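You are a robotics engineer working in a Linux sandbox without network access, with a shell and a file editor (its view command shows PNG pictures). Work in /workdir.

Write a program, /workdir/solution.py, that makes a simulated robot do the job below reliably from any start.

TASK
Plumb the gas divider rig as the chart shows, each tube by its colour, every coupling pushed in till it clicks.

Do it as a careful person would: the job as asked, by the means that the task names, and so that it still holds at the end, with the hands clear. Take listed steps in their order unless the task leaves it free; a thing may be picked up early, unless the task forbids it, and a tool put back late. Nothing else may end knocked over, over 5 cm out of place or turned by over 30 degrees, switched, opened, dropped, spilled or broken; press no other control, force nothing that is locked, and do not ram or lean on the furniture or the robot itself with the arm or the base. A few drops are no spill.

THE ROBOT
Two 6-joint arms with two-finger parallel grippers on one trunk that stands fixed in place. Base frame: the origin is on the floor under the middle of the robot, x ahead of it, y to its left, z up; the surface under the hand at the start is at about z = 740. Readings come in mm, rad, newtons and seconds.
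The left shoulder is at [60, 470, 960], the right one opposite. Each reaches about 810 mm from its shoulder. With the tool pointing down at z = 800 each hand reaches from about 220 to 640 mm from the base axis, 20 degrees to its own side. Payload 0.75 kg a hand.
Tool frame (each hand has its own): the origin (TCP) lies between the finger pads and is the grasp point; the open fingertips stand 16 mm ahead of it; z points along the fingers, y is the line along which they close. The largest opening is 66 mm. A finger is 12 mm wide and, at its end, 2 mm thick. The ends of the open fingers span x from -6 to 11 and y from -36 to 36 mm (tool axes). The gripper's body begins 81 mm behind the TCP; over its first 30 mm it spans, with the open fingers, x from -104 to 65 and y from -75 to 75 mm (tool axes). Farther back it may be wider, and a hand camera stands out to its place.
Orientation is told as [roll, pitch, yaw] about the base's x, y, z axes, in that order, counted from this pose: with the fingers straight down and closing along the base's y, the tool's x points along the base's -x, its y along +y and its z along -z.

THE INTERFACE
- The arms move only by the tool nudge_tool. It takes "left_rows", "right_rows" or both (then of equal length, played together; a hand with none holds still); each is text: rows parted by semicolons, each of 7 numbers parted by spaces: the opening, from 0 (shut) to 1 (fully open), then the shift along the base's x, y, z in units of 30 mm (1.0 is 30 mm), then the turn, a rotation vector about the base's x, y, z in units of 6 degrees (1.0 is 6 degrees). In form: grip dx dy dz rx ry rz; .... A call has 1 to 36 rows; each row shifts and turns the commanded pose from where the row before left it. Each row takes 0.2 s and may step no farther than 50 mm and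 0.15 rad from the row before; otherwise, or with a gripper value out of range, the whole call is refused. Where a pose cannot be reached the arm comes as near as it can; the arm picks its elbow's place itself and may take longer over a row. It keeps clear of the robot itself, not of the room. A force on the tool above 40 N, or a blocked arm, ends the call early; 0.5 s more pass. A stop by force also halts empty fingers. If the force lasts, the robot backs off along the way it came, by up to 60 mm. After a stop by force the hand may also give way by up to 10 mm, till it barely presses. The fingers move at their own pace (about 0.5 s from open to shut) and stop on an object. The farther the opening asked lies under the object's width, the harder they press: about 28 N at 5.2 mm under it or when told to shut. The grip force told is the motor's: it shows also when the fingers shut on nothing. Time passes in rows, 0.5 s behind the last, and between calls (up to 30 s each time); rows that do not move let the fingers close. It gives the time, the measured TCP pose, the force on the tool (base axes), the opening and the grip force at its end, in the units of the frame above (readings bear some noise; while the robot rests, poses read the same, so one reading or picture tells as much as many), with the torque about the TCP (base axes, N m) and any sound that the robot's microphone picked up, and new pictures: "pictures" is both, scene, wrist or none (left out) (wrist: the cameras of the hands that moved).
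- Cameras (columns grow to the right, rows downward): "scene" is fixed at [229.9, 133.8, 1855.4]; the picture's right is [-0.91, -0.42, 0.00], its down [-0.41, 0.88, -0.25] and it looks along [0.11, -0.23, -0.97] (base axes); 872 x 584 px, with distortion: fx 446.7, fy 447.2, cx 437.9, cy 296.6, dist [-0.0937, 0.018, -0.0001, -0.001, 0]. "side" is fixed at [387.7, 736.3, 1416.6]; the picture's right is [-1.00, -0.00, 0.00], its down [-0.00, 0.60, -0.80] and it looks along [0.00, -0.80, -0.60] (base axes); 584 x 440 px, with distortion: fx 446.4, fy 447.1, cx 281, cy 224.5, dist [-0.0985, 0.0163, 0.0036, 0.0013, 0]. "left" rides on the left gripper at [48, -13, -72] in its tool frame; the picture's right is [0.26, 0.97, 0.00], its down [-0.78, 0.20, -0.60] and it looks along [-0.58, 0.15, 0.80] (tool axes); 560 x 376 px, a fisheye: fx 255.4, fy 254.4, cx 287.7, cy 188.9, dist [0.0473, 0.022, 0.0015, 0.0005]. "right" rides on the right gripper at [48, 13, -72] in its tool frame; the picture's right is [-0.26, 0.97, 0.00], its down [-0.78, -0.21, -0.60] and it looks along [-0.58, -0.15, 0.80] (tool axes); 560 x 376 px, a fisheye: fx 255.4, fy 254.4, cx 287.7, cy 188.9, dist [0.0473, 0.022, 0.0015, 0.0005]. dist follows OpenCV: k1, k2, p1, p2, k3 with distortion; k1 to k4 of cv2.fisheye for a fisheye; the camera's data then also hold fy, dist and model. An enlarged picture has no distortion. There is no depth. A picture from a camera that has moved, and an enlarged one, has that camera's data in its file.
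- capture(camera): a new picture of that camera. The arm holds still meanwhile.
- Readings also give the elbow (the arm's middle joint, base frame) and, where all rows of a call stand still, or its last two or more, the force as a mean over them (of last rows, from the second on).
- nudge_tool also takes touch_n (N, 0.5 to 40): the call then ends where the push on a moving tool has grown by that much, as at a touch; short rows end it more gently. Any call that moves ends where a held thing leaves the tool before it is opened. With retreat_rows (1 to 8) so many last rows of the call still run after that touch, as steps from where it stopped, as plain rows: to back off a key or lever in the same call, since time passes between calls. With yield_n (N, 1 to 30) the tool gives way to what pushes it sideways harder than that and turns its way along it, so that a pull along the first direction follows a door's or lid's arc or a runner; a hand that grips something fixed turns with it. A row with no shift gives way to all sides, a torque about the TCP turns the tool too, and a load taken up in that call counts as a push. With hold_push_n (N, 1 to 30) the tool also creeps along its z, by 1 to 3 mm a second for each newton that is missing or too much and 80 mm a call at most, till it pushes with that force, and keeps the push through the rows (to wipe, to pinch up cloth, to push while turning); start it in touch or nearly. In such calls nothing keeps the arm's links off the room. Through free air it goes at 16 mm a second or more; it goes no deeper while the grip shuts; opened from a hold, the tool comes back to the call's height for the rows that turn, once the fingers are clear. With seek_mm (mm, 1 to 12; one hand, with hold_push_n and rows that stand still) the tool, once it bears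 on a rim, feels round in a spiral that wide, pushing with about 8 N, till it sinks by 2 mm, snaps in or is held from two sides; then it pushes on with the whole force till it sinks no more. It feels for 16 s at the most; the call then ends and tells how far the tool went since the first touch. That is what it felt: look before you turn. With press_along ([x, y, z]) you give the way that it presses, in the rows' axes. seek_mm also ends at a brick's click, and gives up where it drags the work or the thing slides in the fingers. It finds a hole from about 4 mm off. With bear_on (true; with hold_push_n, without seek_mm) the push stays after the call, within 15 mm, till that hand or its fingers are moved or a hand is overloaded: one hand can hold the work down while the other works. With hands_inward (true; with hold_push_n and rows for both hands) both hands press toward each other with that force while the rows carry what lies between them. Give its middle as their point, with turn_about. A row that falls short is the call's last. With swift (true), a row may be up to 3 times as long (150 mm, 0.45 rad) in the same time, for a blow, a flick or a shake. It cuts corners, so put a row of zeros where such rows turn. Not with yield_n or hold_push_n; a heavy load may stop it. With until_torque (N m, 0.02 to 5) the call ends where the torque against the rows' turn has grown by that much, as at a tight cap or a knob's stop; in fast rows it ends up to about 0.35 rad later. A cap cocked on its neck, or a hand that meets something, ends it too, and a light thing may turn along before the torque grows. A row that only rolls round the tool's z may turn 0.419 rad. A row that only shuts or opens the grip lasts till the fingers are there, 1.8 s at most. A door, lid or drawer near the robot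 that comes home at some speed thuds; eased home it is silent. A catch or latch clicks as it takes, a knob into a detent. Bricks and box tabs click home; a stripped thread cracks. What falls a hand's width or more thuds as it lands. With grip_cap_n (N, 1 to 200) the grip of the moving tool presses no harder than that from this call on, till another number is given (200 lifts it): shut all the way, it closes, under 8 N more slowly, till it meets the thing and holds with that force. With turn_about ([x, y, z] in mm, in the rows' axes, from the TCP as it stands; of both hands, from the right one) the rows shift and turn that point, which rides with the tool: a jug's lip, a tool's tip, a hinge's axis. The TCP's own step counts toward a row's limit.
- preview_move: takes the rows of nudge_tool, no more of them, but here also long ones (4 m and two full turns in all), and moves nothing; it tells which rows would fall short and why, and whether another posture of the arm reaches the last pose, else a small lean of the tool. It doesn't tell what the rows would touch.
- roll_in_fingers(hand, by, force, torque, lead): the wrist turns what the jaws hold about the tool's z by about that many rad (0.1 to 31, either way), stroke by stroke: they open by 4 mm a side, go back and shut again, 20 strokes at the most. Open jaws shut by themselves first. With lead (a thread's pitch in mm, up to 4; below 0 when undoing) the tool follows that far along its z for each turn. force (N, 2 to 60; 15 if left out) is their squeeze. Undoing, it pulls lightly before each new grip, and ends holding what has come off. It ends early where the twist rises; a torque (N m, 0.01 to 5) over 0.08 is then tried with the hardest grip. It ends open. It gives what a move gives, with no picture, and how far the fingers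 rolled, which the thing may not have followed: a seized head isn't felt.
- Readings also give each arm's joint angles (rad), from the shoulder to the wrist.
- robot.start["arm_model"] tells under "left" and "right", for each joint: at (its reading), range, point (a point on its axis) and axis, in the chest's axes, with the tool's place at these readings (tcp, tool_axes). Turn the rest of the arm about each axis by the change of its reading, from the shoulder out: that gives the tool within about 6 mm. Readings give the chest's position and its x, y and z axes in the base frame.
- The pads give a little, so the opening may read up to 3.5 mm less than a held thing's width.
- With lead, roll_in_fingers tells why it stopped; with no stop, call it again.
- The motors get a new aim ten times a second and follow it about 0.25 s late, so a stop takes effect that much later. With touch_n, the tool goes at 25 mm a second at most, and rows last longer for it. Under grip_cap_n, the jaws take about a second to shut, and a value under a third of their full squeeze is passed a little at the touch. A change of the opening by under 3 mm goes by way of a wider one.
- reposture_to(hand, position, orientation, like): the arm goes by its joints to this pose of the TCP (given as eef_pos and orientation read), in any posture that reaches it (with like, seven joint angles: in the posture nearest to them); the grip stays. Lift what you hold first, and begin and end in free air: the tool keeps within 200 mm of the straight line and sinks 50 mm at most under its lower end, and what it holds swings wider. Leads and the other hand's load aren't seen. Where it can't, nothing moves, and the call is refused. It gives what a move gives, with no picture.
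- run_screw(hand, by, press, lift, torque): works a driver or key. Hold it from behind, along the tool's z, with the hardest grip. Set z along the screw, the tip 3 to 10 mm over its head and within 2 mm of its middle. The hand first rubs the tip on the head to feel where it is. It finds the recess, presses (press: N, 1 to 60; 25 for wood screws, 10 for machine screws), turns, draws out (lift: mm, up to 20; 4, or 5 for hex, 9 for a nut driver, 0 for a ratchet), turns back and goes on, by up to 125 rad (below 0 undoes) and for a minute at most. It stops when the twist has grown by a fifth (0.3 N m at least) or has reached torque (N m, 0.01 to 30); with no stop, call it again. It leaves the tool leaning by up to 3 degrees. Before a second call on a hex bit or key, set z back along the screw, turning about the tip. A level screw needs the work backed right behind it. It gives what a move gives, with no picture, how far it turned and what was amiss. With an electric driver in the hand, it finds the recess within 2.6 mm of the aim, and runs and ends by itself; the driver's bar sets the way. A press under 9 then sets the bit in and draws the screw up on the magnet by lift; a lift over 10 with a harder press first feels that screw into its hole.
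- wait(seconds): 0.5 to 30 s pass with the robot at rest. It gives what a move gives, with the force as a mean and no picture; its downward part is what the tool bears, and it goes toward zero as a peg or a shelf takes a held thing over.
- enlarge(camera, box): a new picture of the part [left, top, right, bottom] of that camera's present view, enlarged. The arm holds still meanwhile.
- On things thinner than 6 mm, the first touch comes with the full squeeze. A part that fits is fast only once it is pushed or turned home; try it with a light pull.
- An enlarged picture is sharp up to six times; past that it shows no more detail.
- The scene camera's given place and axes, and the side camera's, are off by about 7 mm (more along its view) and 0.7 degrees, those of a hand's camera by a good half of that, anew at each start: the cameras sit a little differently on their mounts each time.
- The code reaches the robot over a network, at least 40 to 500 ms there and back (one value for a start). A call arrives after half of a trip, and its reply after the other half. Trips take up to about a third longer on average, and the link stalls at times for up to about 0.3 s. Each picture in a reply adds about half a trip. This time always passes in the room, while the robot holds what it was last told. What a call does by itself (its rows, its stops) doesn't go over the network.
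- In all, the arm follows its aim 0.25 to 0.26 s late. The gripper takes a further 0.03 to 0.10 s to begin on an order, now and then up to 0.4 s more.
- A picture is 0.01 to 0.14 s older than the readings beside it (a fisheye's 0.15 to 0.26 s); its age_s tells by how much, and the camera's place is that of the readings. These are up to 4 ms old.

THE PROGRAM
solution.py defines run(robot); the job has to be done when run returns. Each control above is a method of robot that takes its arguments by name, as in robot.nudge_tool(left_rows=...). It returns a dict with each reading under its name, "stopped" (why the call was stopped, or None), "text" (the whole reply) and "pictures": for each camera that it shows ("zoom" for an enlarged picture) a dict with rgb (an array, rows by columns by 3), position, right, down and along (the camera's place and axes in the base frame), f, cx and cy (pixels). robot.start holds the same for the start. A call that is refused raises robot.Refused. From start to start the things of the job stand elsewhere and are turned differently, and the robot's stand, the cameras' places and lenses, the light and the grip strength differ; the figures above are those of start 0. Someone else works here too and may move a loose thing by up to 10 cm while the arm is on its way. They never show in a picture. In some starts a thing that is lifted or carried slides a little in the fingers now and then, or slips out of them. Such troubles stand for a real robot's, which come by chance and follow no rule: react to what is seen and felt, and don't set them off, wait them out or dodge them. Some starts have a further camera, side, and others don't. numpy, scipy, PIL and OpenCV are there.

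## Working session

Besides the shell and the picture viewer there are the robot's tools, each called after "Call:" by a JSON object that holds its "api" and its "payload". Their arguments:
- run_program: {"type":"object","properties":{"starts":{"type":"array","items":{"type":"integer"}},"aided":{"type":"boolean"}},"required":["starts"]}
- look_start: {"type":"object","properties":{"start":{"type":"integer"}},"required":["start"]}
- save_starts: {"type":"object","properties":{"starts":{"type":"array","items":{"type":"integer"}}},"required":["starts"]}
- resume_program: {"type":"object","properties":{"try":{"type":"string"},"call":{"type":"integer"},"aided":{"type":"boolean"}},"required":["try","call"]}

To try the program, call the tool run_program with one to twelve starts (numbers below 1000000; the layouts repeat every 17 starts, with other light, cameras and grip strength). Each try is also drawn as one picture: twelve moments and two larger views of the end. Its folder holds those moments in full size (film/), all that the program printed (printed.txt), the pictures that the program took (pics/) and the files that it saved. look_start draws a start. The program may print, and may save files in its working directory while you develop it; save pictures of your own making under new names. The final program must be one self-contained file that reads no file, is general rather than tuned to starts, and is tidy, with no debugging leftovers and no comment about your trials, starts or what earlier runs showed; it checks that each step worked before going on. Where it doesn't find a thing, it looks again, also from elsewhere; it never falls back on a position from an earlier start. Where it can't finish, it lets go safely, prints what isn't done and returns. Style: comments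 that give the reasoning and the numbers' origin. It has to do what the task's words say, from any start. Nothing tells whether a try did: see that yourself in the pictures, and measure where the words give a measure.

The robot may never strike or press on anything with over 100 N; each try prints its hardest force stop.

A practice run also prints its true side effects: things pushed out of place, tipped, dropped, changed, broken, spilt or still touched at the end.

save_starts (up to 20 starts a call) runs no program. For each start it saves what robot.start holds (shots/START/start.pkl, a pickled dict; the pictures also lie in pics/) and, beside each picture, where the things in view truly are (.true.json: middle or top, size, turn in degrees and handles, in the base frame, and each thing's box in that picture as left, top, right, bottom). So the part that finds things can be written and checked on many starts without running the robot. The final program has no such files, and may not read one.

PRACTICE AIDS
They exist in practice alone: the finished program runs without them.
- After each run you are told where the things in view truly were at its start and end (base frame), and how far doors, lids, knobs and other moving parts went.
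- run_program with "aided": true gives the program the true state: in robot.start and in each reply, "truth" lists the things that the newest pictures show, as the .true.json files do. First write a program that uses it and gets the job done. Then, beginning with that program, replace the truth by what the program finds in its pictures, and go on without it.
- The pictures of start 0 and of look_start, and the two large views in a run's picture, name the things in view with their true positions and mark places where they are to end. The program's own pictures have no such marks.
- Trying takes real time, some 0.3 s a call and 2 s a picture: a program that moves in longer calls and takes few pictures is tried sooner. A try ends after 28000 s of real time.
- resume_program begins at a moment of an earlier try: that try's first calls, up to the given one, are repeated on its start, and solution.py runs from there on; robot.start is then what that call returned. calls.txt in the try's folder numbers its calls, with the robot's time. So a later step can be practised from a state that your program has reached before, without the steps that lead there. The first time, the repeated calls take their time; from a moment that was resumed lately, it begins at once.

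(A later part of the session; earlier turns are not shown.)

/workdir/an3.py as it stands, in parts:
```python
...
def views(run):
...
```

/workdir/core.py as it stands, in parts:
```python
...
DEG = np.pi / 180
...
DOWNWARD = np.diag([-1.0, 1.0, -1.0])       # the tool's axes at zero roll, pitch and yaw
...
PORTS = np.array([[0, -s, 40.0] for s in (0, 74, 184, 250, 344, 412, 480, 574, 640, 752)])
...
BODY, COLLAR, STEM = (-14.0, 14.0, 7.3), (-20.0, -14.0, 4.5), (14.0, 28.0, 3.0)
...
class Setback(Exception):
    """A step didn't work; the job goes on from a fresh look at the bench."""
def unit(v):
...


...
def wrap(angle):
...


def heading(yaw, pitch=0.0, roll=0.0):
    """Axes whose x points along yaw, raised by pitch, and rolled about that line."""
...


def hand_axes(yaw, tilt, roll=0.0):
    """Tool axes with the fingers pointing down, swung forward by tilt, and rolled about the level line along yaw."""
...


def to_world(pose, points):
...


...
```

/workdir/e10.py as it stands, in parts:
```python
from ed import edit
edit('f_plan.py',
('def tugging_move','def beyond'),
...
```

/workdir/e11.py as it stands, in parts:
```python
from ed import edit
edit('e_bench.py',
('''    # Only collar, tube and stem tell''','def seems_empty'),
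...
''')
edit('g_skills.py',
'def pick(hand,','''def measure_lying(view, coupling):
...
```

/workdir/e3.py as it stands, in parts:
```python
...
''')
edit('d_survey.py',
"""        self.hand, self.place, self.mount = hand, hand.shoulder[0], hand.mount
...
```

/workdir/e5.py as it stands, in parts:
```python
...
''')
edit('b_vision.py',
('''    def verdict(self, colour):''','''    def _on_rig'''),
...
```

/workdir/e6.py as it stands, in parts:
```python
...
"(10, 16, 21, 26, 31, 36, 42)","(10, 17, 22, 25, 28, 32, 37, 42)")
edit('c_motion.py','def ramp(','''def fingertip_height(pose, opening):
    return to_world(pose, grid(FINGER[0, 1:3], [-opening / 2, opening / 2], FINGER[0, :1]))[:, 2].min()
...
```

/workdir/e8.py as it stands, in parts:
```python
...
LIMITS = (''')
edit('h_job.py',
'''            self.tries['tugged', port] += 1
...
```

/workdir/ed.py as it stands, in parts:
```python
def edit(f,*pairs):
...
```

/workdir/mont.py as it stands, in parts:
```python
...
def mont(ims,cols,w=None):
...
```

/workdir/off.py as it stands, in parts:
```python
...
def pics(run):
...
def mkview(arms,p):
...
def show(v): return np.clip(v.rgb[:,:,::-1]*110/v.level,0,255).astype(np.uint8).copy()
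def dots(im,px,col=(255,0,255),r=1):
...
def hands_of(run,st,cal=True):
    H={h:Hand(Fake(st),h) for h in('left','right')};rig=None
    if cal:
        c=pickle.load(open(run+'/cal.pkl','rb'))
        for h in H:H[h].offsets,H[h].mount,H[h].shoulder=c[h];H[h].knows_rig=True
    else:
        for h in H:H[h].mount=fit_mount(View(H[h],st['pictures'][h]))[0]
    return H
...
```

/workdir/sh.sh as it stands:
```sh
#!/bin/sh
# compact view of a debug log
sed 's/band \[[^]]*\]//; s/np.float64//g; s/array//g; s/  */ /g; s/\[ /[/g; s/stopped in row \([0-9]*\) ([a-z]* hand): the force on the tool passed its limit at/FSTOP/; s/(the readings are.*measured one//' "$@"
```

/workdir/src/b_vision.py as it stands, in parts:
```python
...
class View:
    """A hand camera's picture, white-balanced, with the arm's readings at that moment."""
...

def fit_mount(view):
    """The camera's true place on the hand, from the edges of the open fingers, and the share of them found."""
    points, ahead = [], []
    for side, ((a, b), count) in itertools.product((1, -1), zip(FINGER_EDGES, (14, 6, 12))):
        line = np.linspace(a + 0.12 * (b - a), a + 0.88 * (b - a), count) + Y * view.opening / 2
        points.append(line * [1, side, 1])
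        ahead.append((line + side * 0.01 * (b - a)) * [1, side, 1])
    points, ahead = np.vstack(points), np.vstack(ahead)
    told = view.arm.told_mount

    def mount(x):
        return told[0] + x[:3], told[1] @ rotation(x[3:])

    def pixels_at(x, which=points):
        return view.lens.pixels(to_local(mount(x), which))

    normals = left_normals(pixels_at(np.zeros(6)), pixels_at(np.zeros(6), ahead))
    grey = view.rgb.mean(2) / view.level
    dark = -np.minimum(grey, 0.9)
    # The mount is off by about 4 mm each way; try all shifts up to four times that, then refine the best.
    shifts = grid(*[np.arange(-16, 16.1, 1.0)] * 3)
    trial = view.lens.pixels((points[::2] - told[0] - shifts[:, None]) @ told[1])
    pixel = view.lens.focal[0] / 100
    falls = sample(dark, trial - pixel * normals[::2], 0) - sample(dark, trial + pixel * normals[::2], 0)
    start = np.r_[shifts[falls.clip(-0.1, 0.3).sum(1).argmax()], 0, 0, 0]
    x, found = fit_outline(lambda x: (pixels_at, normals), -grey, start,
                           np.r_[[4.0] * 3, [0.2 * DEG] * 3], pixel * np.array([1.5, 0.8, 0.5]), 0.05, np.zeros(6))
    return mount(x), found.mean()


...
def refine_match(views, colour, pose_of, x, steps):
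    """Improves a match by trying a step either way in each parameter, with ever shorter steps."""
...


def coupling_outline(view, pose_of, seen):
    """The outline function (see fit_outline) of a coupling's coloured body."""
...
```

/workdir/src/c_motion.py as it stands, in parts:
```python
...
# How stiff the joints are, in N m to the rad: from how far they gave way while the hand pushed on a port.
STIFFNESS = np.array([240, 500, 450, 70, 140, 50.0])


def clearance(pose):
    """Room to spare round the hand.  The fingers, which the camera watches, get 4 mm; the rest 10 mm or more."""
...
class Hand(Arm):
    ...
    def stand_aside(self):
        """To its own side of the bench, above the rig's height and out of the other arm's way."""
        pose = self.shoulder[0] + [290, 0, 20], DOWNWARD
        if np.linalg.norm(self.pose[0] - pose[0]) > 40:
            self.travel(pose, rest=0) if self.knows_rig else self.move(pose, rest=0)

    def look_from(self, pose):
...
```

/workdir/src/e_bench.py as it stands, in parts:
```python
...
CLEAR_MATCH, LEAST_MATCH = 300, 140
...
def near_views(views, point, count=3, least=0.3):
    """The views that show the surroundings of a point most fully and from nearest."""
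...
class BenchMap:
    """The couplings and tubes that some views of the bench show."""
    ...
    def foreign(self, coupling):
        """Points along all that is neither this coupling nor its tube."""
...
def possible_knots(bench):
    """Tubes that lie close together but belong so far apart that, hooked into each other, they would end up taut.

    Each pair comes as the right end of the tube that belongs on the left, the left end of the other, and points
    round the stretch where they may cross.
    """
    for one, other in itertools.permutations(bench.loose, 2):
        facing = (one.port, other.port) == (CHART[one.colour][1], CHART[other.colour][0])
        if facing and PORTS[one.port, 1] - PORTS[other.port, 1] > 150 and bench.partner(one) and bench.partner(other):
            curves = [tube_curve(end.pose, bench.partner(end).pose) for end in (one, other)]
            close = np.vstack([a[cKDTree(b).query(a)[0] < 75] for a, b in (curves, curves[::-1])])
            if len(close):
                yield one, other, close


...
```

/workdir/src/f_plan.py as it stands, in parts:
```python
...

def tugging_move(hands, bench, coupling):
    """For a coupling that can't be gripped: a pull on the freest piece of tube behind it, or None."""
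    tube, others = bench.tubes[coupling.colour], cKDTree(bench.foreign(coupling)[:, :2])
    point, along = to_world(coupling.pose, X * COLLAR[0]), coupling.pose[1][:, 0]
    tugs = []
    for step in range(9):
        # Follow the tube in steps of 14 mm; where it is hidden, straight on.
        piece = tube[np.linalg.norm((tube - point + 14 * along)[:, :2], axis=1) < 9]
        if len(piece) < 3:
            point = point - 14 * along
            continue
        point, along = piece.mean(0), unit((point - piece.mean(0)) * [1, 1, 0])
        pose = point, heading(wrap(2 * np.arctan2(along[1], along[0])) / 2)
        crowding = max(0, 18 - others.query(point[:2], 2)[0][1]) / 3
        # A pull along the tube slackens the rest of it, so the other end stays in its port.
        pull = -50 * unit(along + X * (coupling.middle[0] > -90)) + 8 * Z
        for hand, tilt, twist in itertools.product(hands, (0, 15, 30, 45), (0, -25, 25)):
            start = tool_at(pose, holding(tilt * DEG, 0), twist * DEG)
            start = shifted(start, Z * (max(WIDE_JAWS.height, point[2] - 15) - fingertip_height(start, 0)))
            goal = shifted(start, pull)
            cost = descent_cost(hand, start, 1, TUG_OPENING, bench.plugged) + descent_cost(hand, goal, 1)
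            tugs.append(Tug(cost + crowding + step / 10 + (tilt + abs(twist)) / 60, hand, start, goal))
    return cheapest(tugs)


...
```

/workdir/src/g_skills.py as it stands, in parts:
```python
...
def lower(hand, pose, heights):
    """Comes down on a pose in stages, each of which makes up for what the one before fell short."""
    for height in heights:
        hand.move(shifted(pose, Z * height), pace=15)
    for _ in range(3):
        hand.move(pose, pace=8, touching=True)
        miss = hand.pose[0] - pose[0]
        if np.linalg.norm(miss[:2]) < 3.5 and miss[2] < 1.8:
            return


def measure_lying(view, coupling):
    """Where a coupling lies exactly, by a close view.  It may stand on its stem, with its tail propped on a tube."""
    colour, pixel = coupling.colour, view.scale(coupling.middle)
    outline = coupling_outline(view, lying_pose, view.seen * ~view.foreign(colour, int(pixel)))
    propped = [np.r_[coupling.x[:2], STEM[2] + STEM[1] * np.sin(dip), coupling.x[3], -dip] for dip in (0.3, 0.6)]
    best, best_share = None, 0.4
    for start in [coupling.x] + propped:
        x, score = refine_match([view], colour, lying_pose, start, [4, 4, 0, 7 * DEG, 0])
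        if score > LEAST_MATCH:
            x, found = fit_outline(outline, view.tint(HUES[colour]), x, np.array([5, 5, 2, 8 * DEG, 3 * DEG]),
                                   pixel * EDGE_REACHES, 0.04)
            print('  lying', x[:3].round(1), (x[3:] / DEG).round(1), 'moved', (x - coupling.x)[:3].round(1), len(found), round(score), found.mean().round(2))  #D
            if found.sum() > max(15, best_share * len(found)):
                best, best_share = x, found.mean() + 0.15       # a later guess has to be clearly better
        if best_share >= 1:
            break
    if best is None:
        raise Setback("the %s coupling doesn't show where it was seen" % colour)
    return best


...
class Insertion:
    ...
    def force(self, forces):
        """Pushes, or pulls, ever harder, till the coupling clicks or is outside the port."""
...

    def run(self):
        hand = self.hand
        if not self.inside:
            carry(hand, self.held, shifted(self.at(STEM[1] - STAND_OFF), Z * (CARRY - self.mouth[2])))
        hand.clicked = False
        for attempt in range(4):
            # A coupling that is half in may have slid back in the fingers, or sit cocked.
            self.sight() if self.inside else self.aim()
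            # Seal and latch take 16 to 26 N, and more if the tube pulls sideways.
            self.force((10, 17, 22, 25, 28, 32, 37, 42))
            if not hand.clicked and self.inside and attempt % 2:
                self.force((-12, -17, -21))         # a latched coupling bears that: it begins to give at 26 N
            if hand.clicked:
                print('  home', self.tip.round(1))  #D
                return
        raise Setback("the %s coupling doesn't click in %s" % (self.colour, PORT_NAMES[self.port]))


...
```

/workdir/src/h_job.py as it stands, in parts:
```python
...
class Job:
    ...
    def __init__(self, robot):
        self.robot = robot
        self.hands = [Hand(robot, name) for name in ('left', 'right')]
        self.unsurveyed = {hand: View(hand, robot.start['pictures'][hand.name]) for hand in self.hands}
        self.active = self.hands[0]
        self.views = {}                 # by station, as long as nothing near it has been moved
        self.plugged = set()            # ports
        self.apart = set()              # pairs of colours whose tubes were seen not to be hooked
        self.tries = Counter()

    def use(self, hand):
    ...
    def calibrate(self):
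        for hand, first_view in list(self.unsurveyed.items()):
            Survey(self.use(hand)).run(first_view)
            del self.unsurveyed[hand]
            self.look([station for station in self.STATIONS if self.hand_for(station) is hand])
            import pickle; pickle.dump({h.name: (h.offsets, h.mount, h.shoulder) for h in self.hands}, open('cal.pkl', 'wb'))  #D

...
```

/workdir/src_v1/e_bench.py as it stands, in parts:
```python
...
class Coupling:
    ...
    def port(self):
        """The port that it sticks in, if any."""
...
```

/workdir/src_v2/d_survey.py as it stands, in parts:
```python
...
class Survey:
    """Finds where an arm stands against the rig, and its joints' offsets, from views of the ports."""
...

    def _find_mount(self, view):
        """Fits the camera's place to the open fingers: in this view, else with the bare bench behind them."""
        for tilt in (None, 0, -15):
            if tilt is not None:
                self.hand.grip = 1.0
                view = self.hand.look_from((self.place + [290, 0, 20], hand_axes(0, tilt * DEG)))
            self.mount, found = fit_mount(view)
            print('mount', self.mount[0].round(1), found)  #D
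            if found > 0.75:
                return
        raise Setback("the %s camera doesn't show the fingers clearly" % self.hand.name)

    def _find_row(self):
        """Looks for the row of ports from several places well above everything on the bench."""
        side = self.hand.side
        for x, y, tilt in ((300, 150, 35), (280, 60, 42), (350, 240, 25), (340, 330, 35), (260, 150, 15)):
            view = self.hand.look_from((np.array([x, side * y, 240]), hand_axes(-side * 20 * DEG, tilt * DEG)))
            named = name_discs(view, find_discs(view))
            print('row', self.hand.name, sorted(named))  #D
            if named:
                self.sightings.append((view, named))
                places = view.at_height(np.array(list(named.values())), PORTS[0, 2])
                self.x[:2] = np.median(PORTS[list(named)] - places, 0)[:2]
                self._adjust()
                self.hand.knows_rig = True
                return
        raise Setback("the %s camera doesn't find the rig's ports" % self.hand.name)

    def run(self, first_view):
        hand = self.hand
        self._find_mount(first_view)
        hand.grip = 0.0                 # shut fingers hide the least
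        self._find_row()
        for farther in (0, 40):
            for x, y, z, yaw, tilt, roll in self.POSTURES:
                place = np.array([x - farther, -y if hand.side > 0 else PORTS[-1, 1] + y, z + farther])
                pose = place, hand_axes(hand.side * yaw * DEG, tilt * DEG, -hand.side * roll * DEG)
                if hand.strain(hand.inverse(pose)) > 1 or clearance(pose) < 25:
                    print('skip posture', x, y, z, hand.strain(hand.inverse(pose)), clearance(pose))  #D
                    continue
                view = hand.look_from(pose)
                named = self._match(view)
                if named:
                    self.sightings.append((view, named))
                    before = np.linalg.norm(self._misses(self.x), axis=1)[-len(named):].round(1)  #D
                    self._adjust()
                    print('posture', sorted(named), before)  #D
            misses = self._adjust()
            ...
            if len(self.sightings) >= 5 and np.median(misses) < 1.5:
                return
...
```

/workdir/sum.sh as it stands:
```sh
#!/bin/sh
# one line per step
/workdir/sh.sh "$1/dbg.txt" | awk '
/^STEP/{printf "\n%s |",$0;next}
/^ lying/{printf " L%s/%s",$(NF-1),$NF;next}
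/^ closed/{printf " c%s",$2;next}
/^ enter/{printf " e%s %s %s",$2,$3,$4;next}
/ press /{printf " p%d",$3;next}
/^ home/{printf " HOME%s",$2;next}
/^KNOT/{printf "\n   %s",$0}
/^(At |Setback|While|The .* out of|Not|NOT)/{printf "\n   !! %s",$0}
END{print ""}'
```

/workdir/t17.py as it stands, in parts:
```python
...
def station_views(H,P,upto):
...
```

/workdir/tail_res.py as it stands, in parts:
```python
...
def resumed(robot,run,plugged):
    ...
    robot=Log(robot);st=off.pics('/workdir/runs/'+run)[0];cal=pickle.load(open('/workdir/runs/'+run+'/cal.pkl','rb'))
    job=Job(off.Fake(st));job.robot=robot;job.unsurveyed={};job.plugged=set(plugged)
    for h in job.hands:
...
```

```bash
cd /workdir && cp -r src src_v3 && cat > e1.py <<'E'
from ed import edit
edit('b_vision.py',
('def fit_mount(view):','    points, ahead = [], []'),
'''def fit_mount(views):
    """The camera's true place on the hand, from the edges of the open fingers, and the share of them found."""
    # The dark fingers stay put while the room moves behind them, so each pixel's brightest value shows them best.
    view, grey = views[0], np.max([view.rgb.mean(2) for view in views], 0) / np.mean([view.level for view in views])
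''',
'''    grey = view.rgb.mean(2) / view.level
    dark =''','''    dark =''')
edit('d_survey.py',
('    def _find_mount(self, view):','    def _find_row'),
'''    def _find_mount(self):
        """Fits the camera's place to the open fingers, with several parts of the room behind them."""
        self.hand.grip, views = 1.0, []
        for yaw, tilt in ((0, 0), (-25, -12), (25, -20), (-45, 10), (10, 25)):
            axes = hand_axes(self.hand.side * yaw * DEG, tilt * DEG)
            views.append(self.hand.look_from((self.place + ASIDE, axes)))
            if len(views) >= 3:
                self.mount, found = fit_mount(views)
                print('mount', self.mount[0].round(1), found, [(fit_mount([v])[0][0].round(1), fit_mount([v])[1]) for v in views])  #D
                if found > 0.9:
                    return
        raise Setback("the %s camera doesn't show the fingers clearly" % self.hand.name)

''',
'''    def run(self, first_view):
        hand = self.hand
        self._find_mount(first_view)''','''    def run(self):
        hand = self.hand
        self._find_mount()''')
edit('c_motion.py',
"pose = self.shoulder[0] + [290, 0, 20], DOWNWARD","pose = self.shoulder[0] + ASIDE, DOWNWARD",
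'''STIFFNESS = np.array([240, 500, 450, 70, 140, 50.0])
''','''STIFFNESS = np.array([240, 500, 450, 70, 140, 50.0])
# From its shoulder, where a hand waits: above the rig's height and out of the other arm's way.
ASIDE = np.array([290, 0, 20])
''',
'''        """To its own side of the bench, above the rig's height and out of the other arm's way."""
''','')
edit('h_job.py',
"self.unsurveyed = {hand: View(hand, robot.start['pictures'][hand.name]) for hand in self.hands}","self.unsurveyed = list(self.hands)",
'''        for hand, first_view in list(self.unsurveyed.items()):
            Survey(self.use(hand)).run(first_view)
            del self.unsurveyed[hand]''','''        for hand in list(self.unsurveyed):
            Survey(self.use(hand)).run()
            self.unsurveyed.remove(hand)''')
edit('e_bench.py',
('    """Tubes that lie close together but belong','    Each pair comes'),
'''    """Tubes that belong side by side and lie so close that they may be hooked: then one would drag the other along.

''',
"if facing and PORTS[one.port, 1] - PORTS[other.port, 1] > 150 and bench","if facing and one.port < other.port and bench")
edit('f_plan.py',
('def tugging_move','        for hand, tilt, twist in itertools.product(hands, (0, 15, 30, 45), (0, -25, 25)):'),
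'''def tugging_move(hands, bench, coupling):
    """For a coupling that can't be gripped: a pull on the freest piece of tube behind it, or None."""
    tube, others = bench.tubes[coupling.colour], cKDTree(bench.foreign(coupling)[:, :2])
    distances, partner = np.linalg.norm(tube - coupling.middle, axis=1), bench.partner(coupling)
    point, tugs = to_world(coupling.pose, X * COLLAR[0]), []
    for distance in range(35, 190, 14):
        # Follow the tube outward: on each circle round the coupling, to its point nearest to the one before.
        ring = tube[abs(distances - distance) < 3]
        if not len(ring):
            continue
        nearest = ring[np.linalg.norm(ring - point, axis=1).argmin()]
        piece = tube[np.linalg.norm((tube - nearest)[:, :2], axis=1) < 11]
        if len(piece) < 4 or (partner and np.linalg.norm(nearest - partner.middle) < distance - 30):
            continue
        point = piece.mean(0)
        along = np.r_[np.linalg.svd((piece - point)[:, :2])[2][0], 0]
        along *= np.sign(along @ (coupling.middle - point))
        pose = point, heading(wrap(2 * np.arctan2(along[1], along[0])) / 2)
        crowding = max(0, 18 - others.query(point[:2], 2)[0][1]) / 3
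        # A pull along the tube slackens the rest of it, so the other end stays in its port.
        pull = -50 * unit(along + X * (coupling.middle[0] > -90)) + 8 * Z
''',
"cost + crowding + step / 10 +","cost + crowding + distance / 140 +")
edit('g_skills.py',
'''        if np.linalg.norm(miss[:2]) < 3.5 and miss[2] < 1.8:
''','''        # Friction alone reads up to 11 N upward; more means that the hand already bears on something.
        if (np.linalg.norm(miss[:2]) < 3.5 and miss[2] < 1.8) or hand.force[2] > 17:
''',
'''        x, score = refine_match([view], colour, lying_pose, start, [4, 4, 0, 7 * DEG, 0])
        if score > LEAST_MATCH:
''','''        x, score = refine_match([view], colour, lying_pose, start, [4, 4, 0, 12 * DEG, 0])
        print('  rough', x[:3].round(1), (x[3:] / DEG).round(1), round(score))  #D
        if score > LEAST_MATCH / 2:     # seen from behind, it shows less than from above
''')
E
python3 e1.py && ./build.sh && sed -i 's/job.unsurveyed={}/job.unsurveyed=[]/' tail_res.py && sed -i "s/fit_mount(View(H\[h\],st\['pictures'\]\[h\]))/fit_mount([View(H[h],st['pictures'][h])])/" off.py && cat > t24.py <<'E'
from t17 import *
run='runs/020_start40';st,lg,P=pics(run);H=hands_of(run,st);hs=list(H.values())
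V=station_views(H,P,292);b=BenchMap(V,{0,1,2,5,6,7,8,9})
c=[e for e in b.loose if e.colour=='blue'][0];print(c.x)
t=tugging_move(hs,b,c);print(t and (t.cost,t.hand.name,t.start[0],t.goal[0]))
v=[mkview(H,p) for p in P if p[0]==294][0]
try: x=measure_lying(v,c);print(x)
except Setback as s: print(s);x=c.x
im=show(v);dots(im,coupling_outline(v,lying_pose,v.seen)(x)[0](x),r=2)
cv2.imwrite('v/a.png',mont([im]+[show(v) for v in near_views(V,c.middle,3)],2,700))
E
python3 t24.py
```

```text
      spot red [-67.6 -32.9   7. ] [-68.3 -32.9   7. ] [5. 0.] 555 3
      spot blue [ -36.2 -177.    11. ] [ -37.8 -182.8    7. ] [44.  0.] 352 3
[ -37.8  -182.83    7.      0.77    0.  ]
(np.float64(1.2148111336565304), 'left', array([-183.44, -232.67,   15.  ]), array([-230.84, -248.6 ,   23.  ]))
  rough [ -43.  -181.6    7. ] [28.6  0. ] 111
  lying [ -45.1 -183.3    9.1] [21.2  2. ] moved [-7.3 -0.5  2.1] 70 111 0.33
  rough [ -43.  -180.4   11.3] [ 21.4 -17.2] 289
  lying [ -42.1 -181.6   12.2] [ 20.7 -19.4] moved [-4.3  1.2  5.2] 80 289 0.95
[ -42.14 -181.6    12.21    0.36   -0.34]
```

View /workdir/v/a.png

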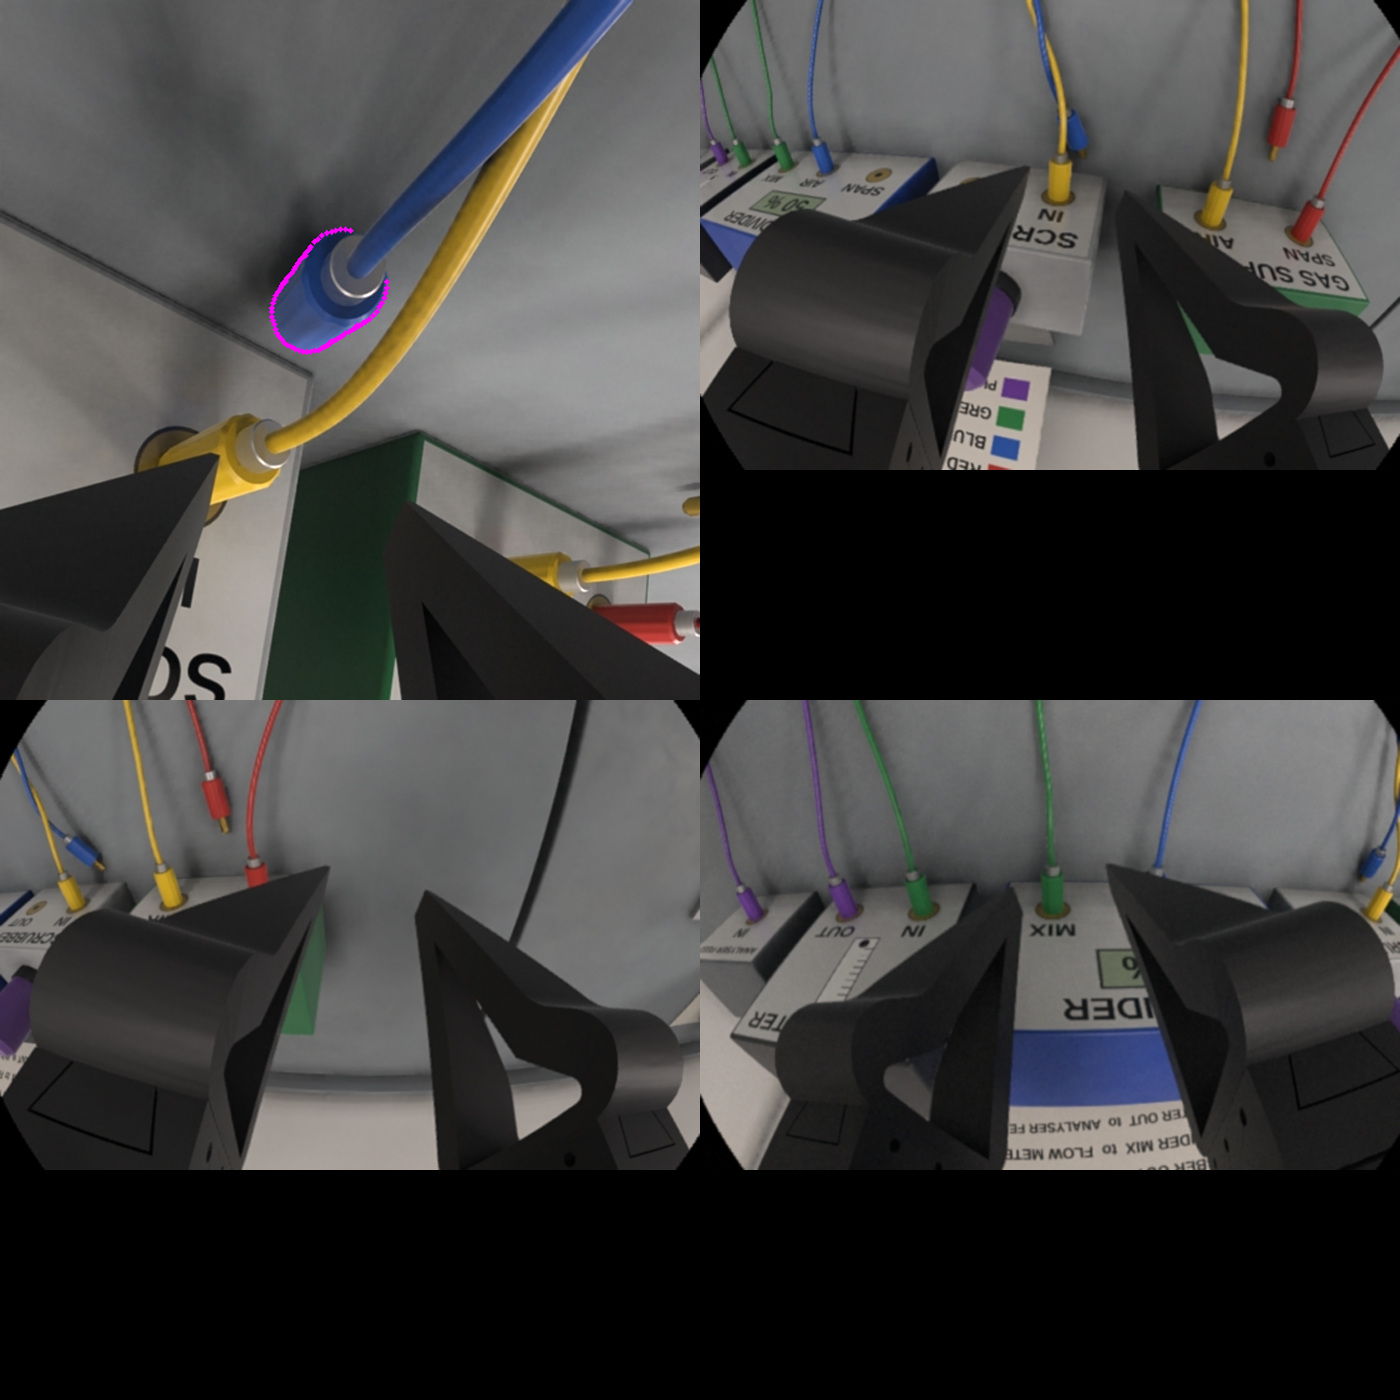

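```bash
cd /workdir && sed -n 270,280p runs/020_start40/calls.txt | cut -c1-120; cat core.py tail_res.py > solution.py; echo "def run(robot): resumed(robot,'020_start40',{0,1,2,5,6,7,8,9}).run()" >> solution.py
```

```text
270 582.1 s nudge_tool
271 583.6 s nudge_tool
272 587.4 s nudge_tool
273 590.1 s nudge_tool
274 592.6 s nudge_tool
275 594.9 s nudge_tool
276 598.8 s nudge_tool
277 608.5 s nudge_tool
278 613.4 s nudge_tool
279 613.6 s enlarge
280 615.1 s nudge_tool
```

Call:
{"api": "resume_program", "payload": {"try": "020_start40", "call": 276}}

```text
start 40: the program ran to its end; ended at 897 s after 136 calls; force stops 1, the hardest at 40 N; side effects: none; picture: runs/021_start40/film.png
truly, at the start (base frame, mm): yellow tube middle [340.0, 7.0, 744.0]; yellow coupling middle [439.0, 106.0, 747.0], turned -61.0 degrees; yellow coupling middle [476.0, 35.0, 747.0], turned -65.0 degrees; red tube middle [374.0, 275.0, 743.0]; red coupling middle [514.0, 279.0, 747.0], turned -105.0 degrees; red coupling middle [493.0, 201.0, 747.0], turned -105.0 degrees; blue tube middle [321.0, -98.0, 744.0]; blue coupling middle [457.0, -67.0, 747.0], turned -93.0 degrees; blue coupling middle [453.0, -148.0, 747.0], turned -95.0 degrees; green tube middle [267.0, -364.0, 743.0]; green coupling middle [389.0, -298.0, 747.0], turned -80.0 degrees; green coupling middle [406.0, -374.0, 747.0], turned -78.0 degrees; purple tube middle [374.0, -232.0, 743.0]; purple coupling middle [513.0, -234.0, 747.0], turned -107.0 degrees; purple coupling middle [490.0, -310.0, 747.0], turned -108.0 degrees
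truly, at the end (base frame, mm): yellow tube middle [461.0, 92.0, 765.0]; yellow coupling middle [553.0, 208.0, 780.0], turned -90.0 degrees; yellow coupling middle [552.0, 98.0, 780.0], turned -89.0 degrees; red tube middle [451.0, 107.0, 757.0]; red coupling middle [553.0, 282.0, 780.0], turned -90.0 degrees; red coupling middle [552.0, -62.0, 779.0], turned -90.0 degrees; blue tube middle [426.0, -54.0, 755.0]; blue coupling middle [552.0, 32.0, 780.0], turned -91.0 degrees; blue coupling middle [553.0, -130.0, 780.0], turned -90.0 degrees; green tube middle [423.0, -260.0, 757.0]; green coupling middle [553.0, -198.0, 780.0], turned -90.0 degrees; green coupling middle [553.0, -292.0, 780.0], turned -90.0 degrees; purple tube middle [421.0, -417.0, 757.0]; purple coupling middle [553.0, -358.0, 780.0], turned -90.0 degrees; purple coupling middle [553.0, -470.0, 780.0], turned -90.0 degrees; bridge tube middle [358.0, 780.0, 773.0], turned -90.0 degrees
```

```bash
cd /workdir && ./sum.sh runs/021_start40 | cut -c1-200; cp core.py solution.py
```

```text
STEP 11 blue [-37. -183. 7.] 44 -> 3 park [-70. -142. 7.] 20 left [45. 0.] -20 0.52 -7 [8.8 15. ] 3.0 | L82/0.29 L289/0.96 c13.0
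STEP 32 blue [-73. -153. 7.] 31 -> 3 park [-70. -122. 7.] 20 left [15. 0.] 0 1.19 -2 [8.8 8.8] 3.0 | L383/0.98 c13.0
STEP 56 blue [-73. -129. 7.] 42 -> 3 left [45. 0.] 0 0.23 -2 [15. 10.8] -1.0 | L372/1.0 c13.0 e[6. -0.4 0.5] p10 p17 p22 p25 HOME[12.
STEP 86 red [-68. -33. 7.] 5 -> 4 park [-130. -312. 7.] -20 left [45. 0.] 0 2.89 -2 [15. 15.] -1.0 | L463/0.99 c12.8
STEP 104 red [-127. -314. 7.] -51 -> 4 right [30. 0.] 20 1.38 -2 [15. 15.] -1.0 | L450/1.0 c13.0 e[5.9 0.5 -0. p10 p17 p22 HOME[11.8
```

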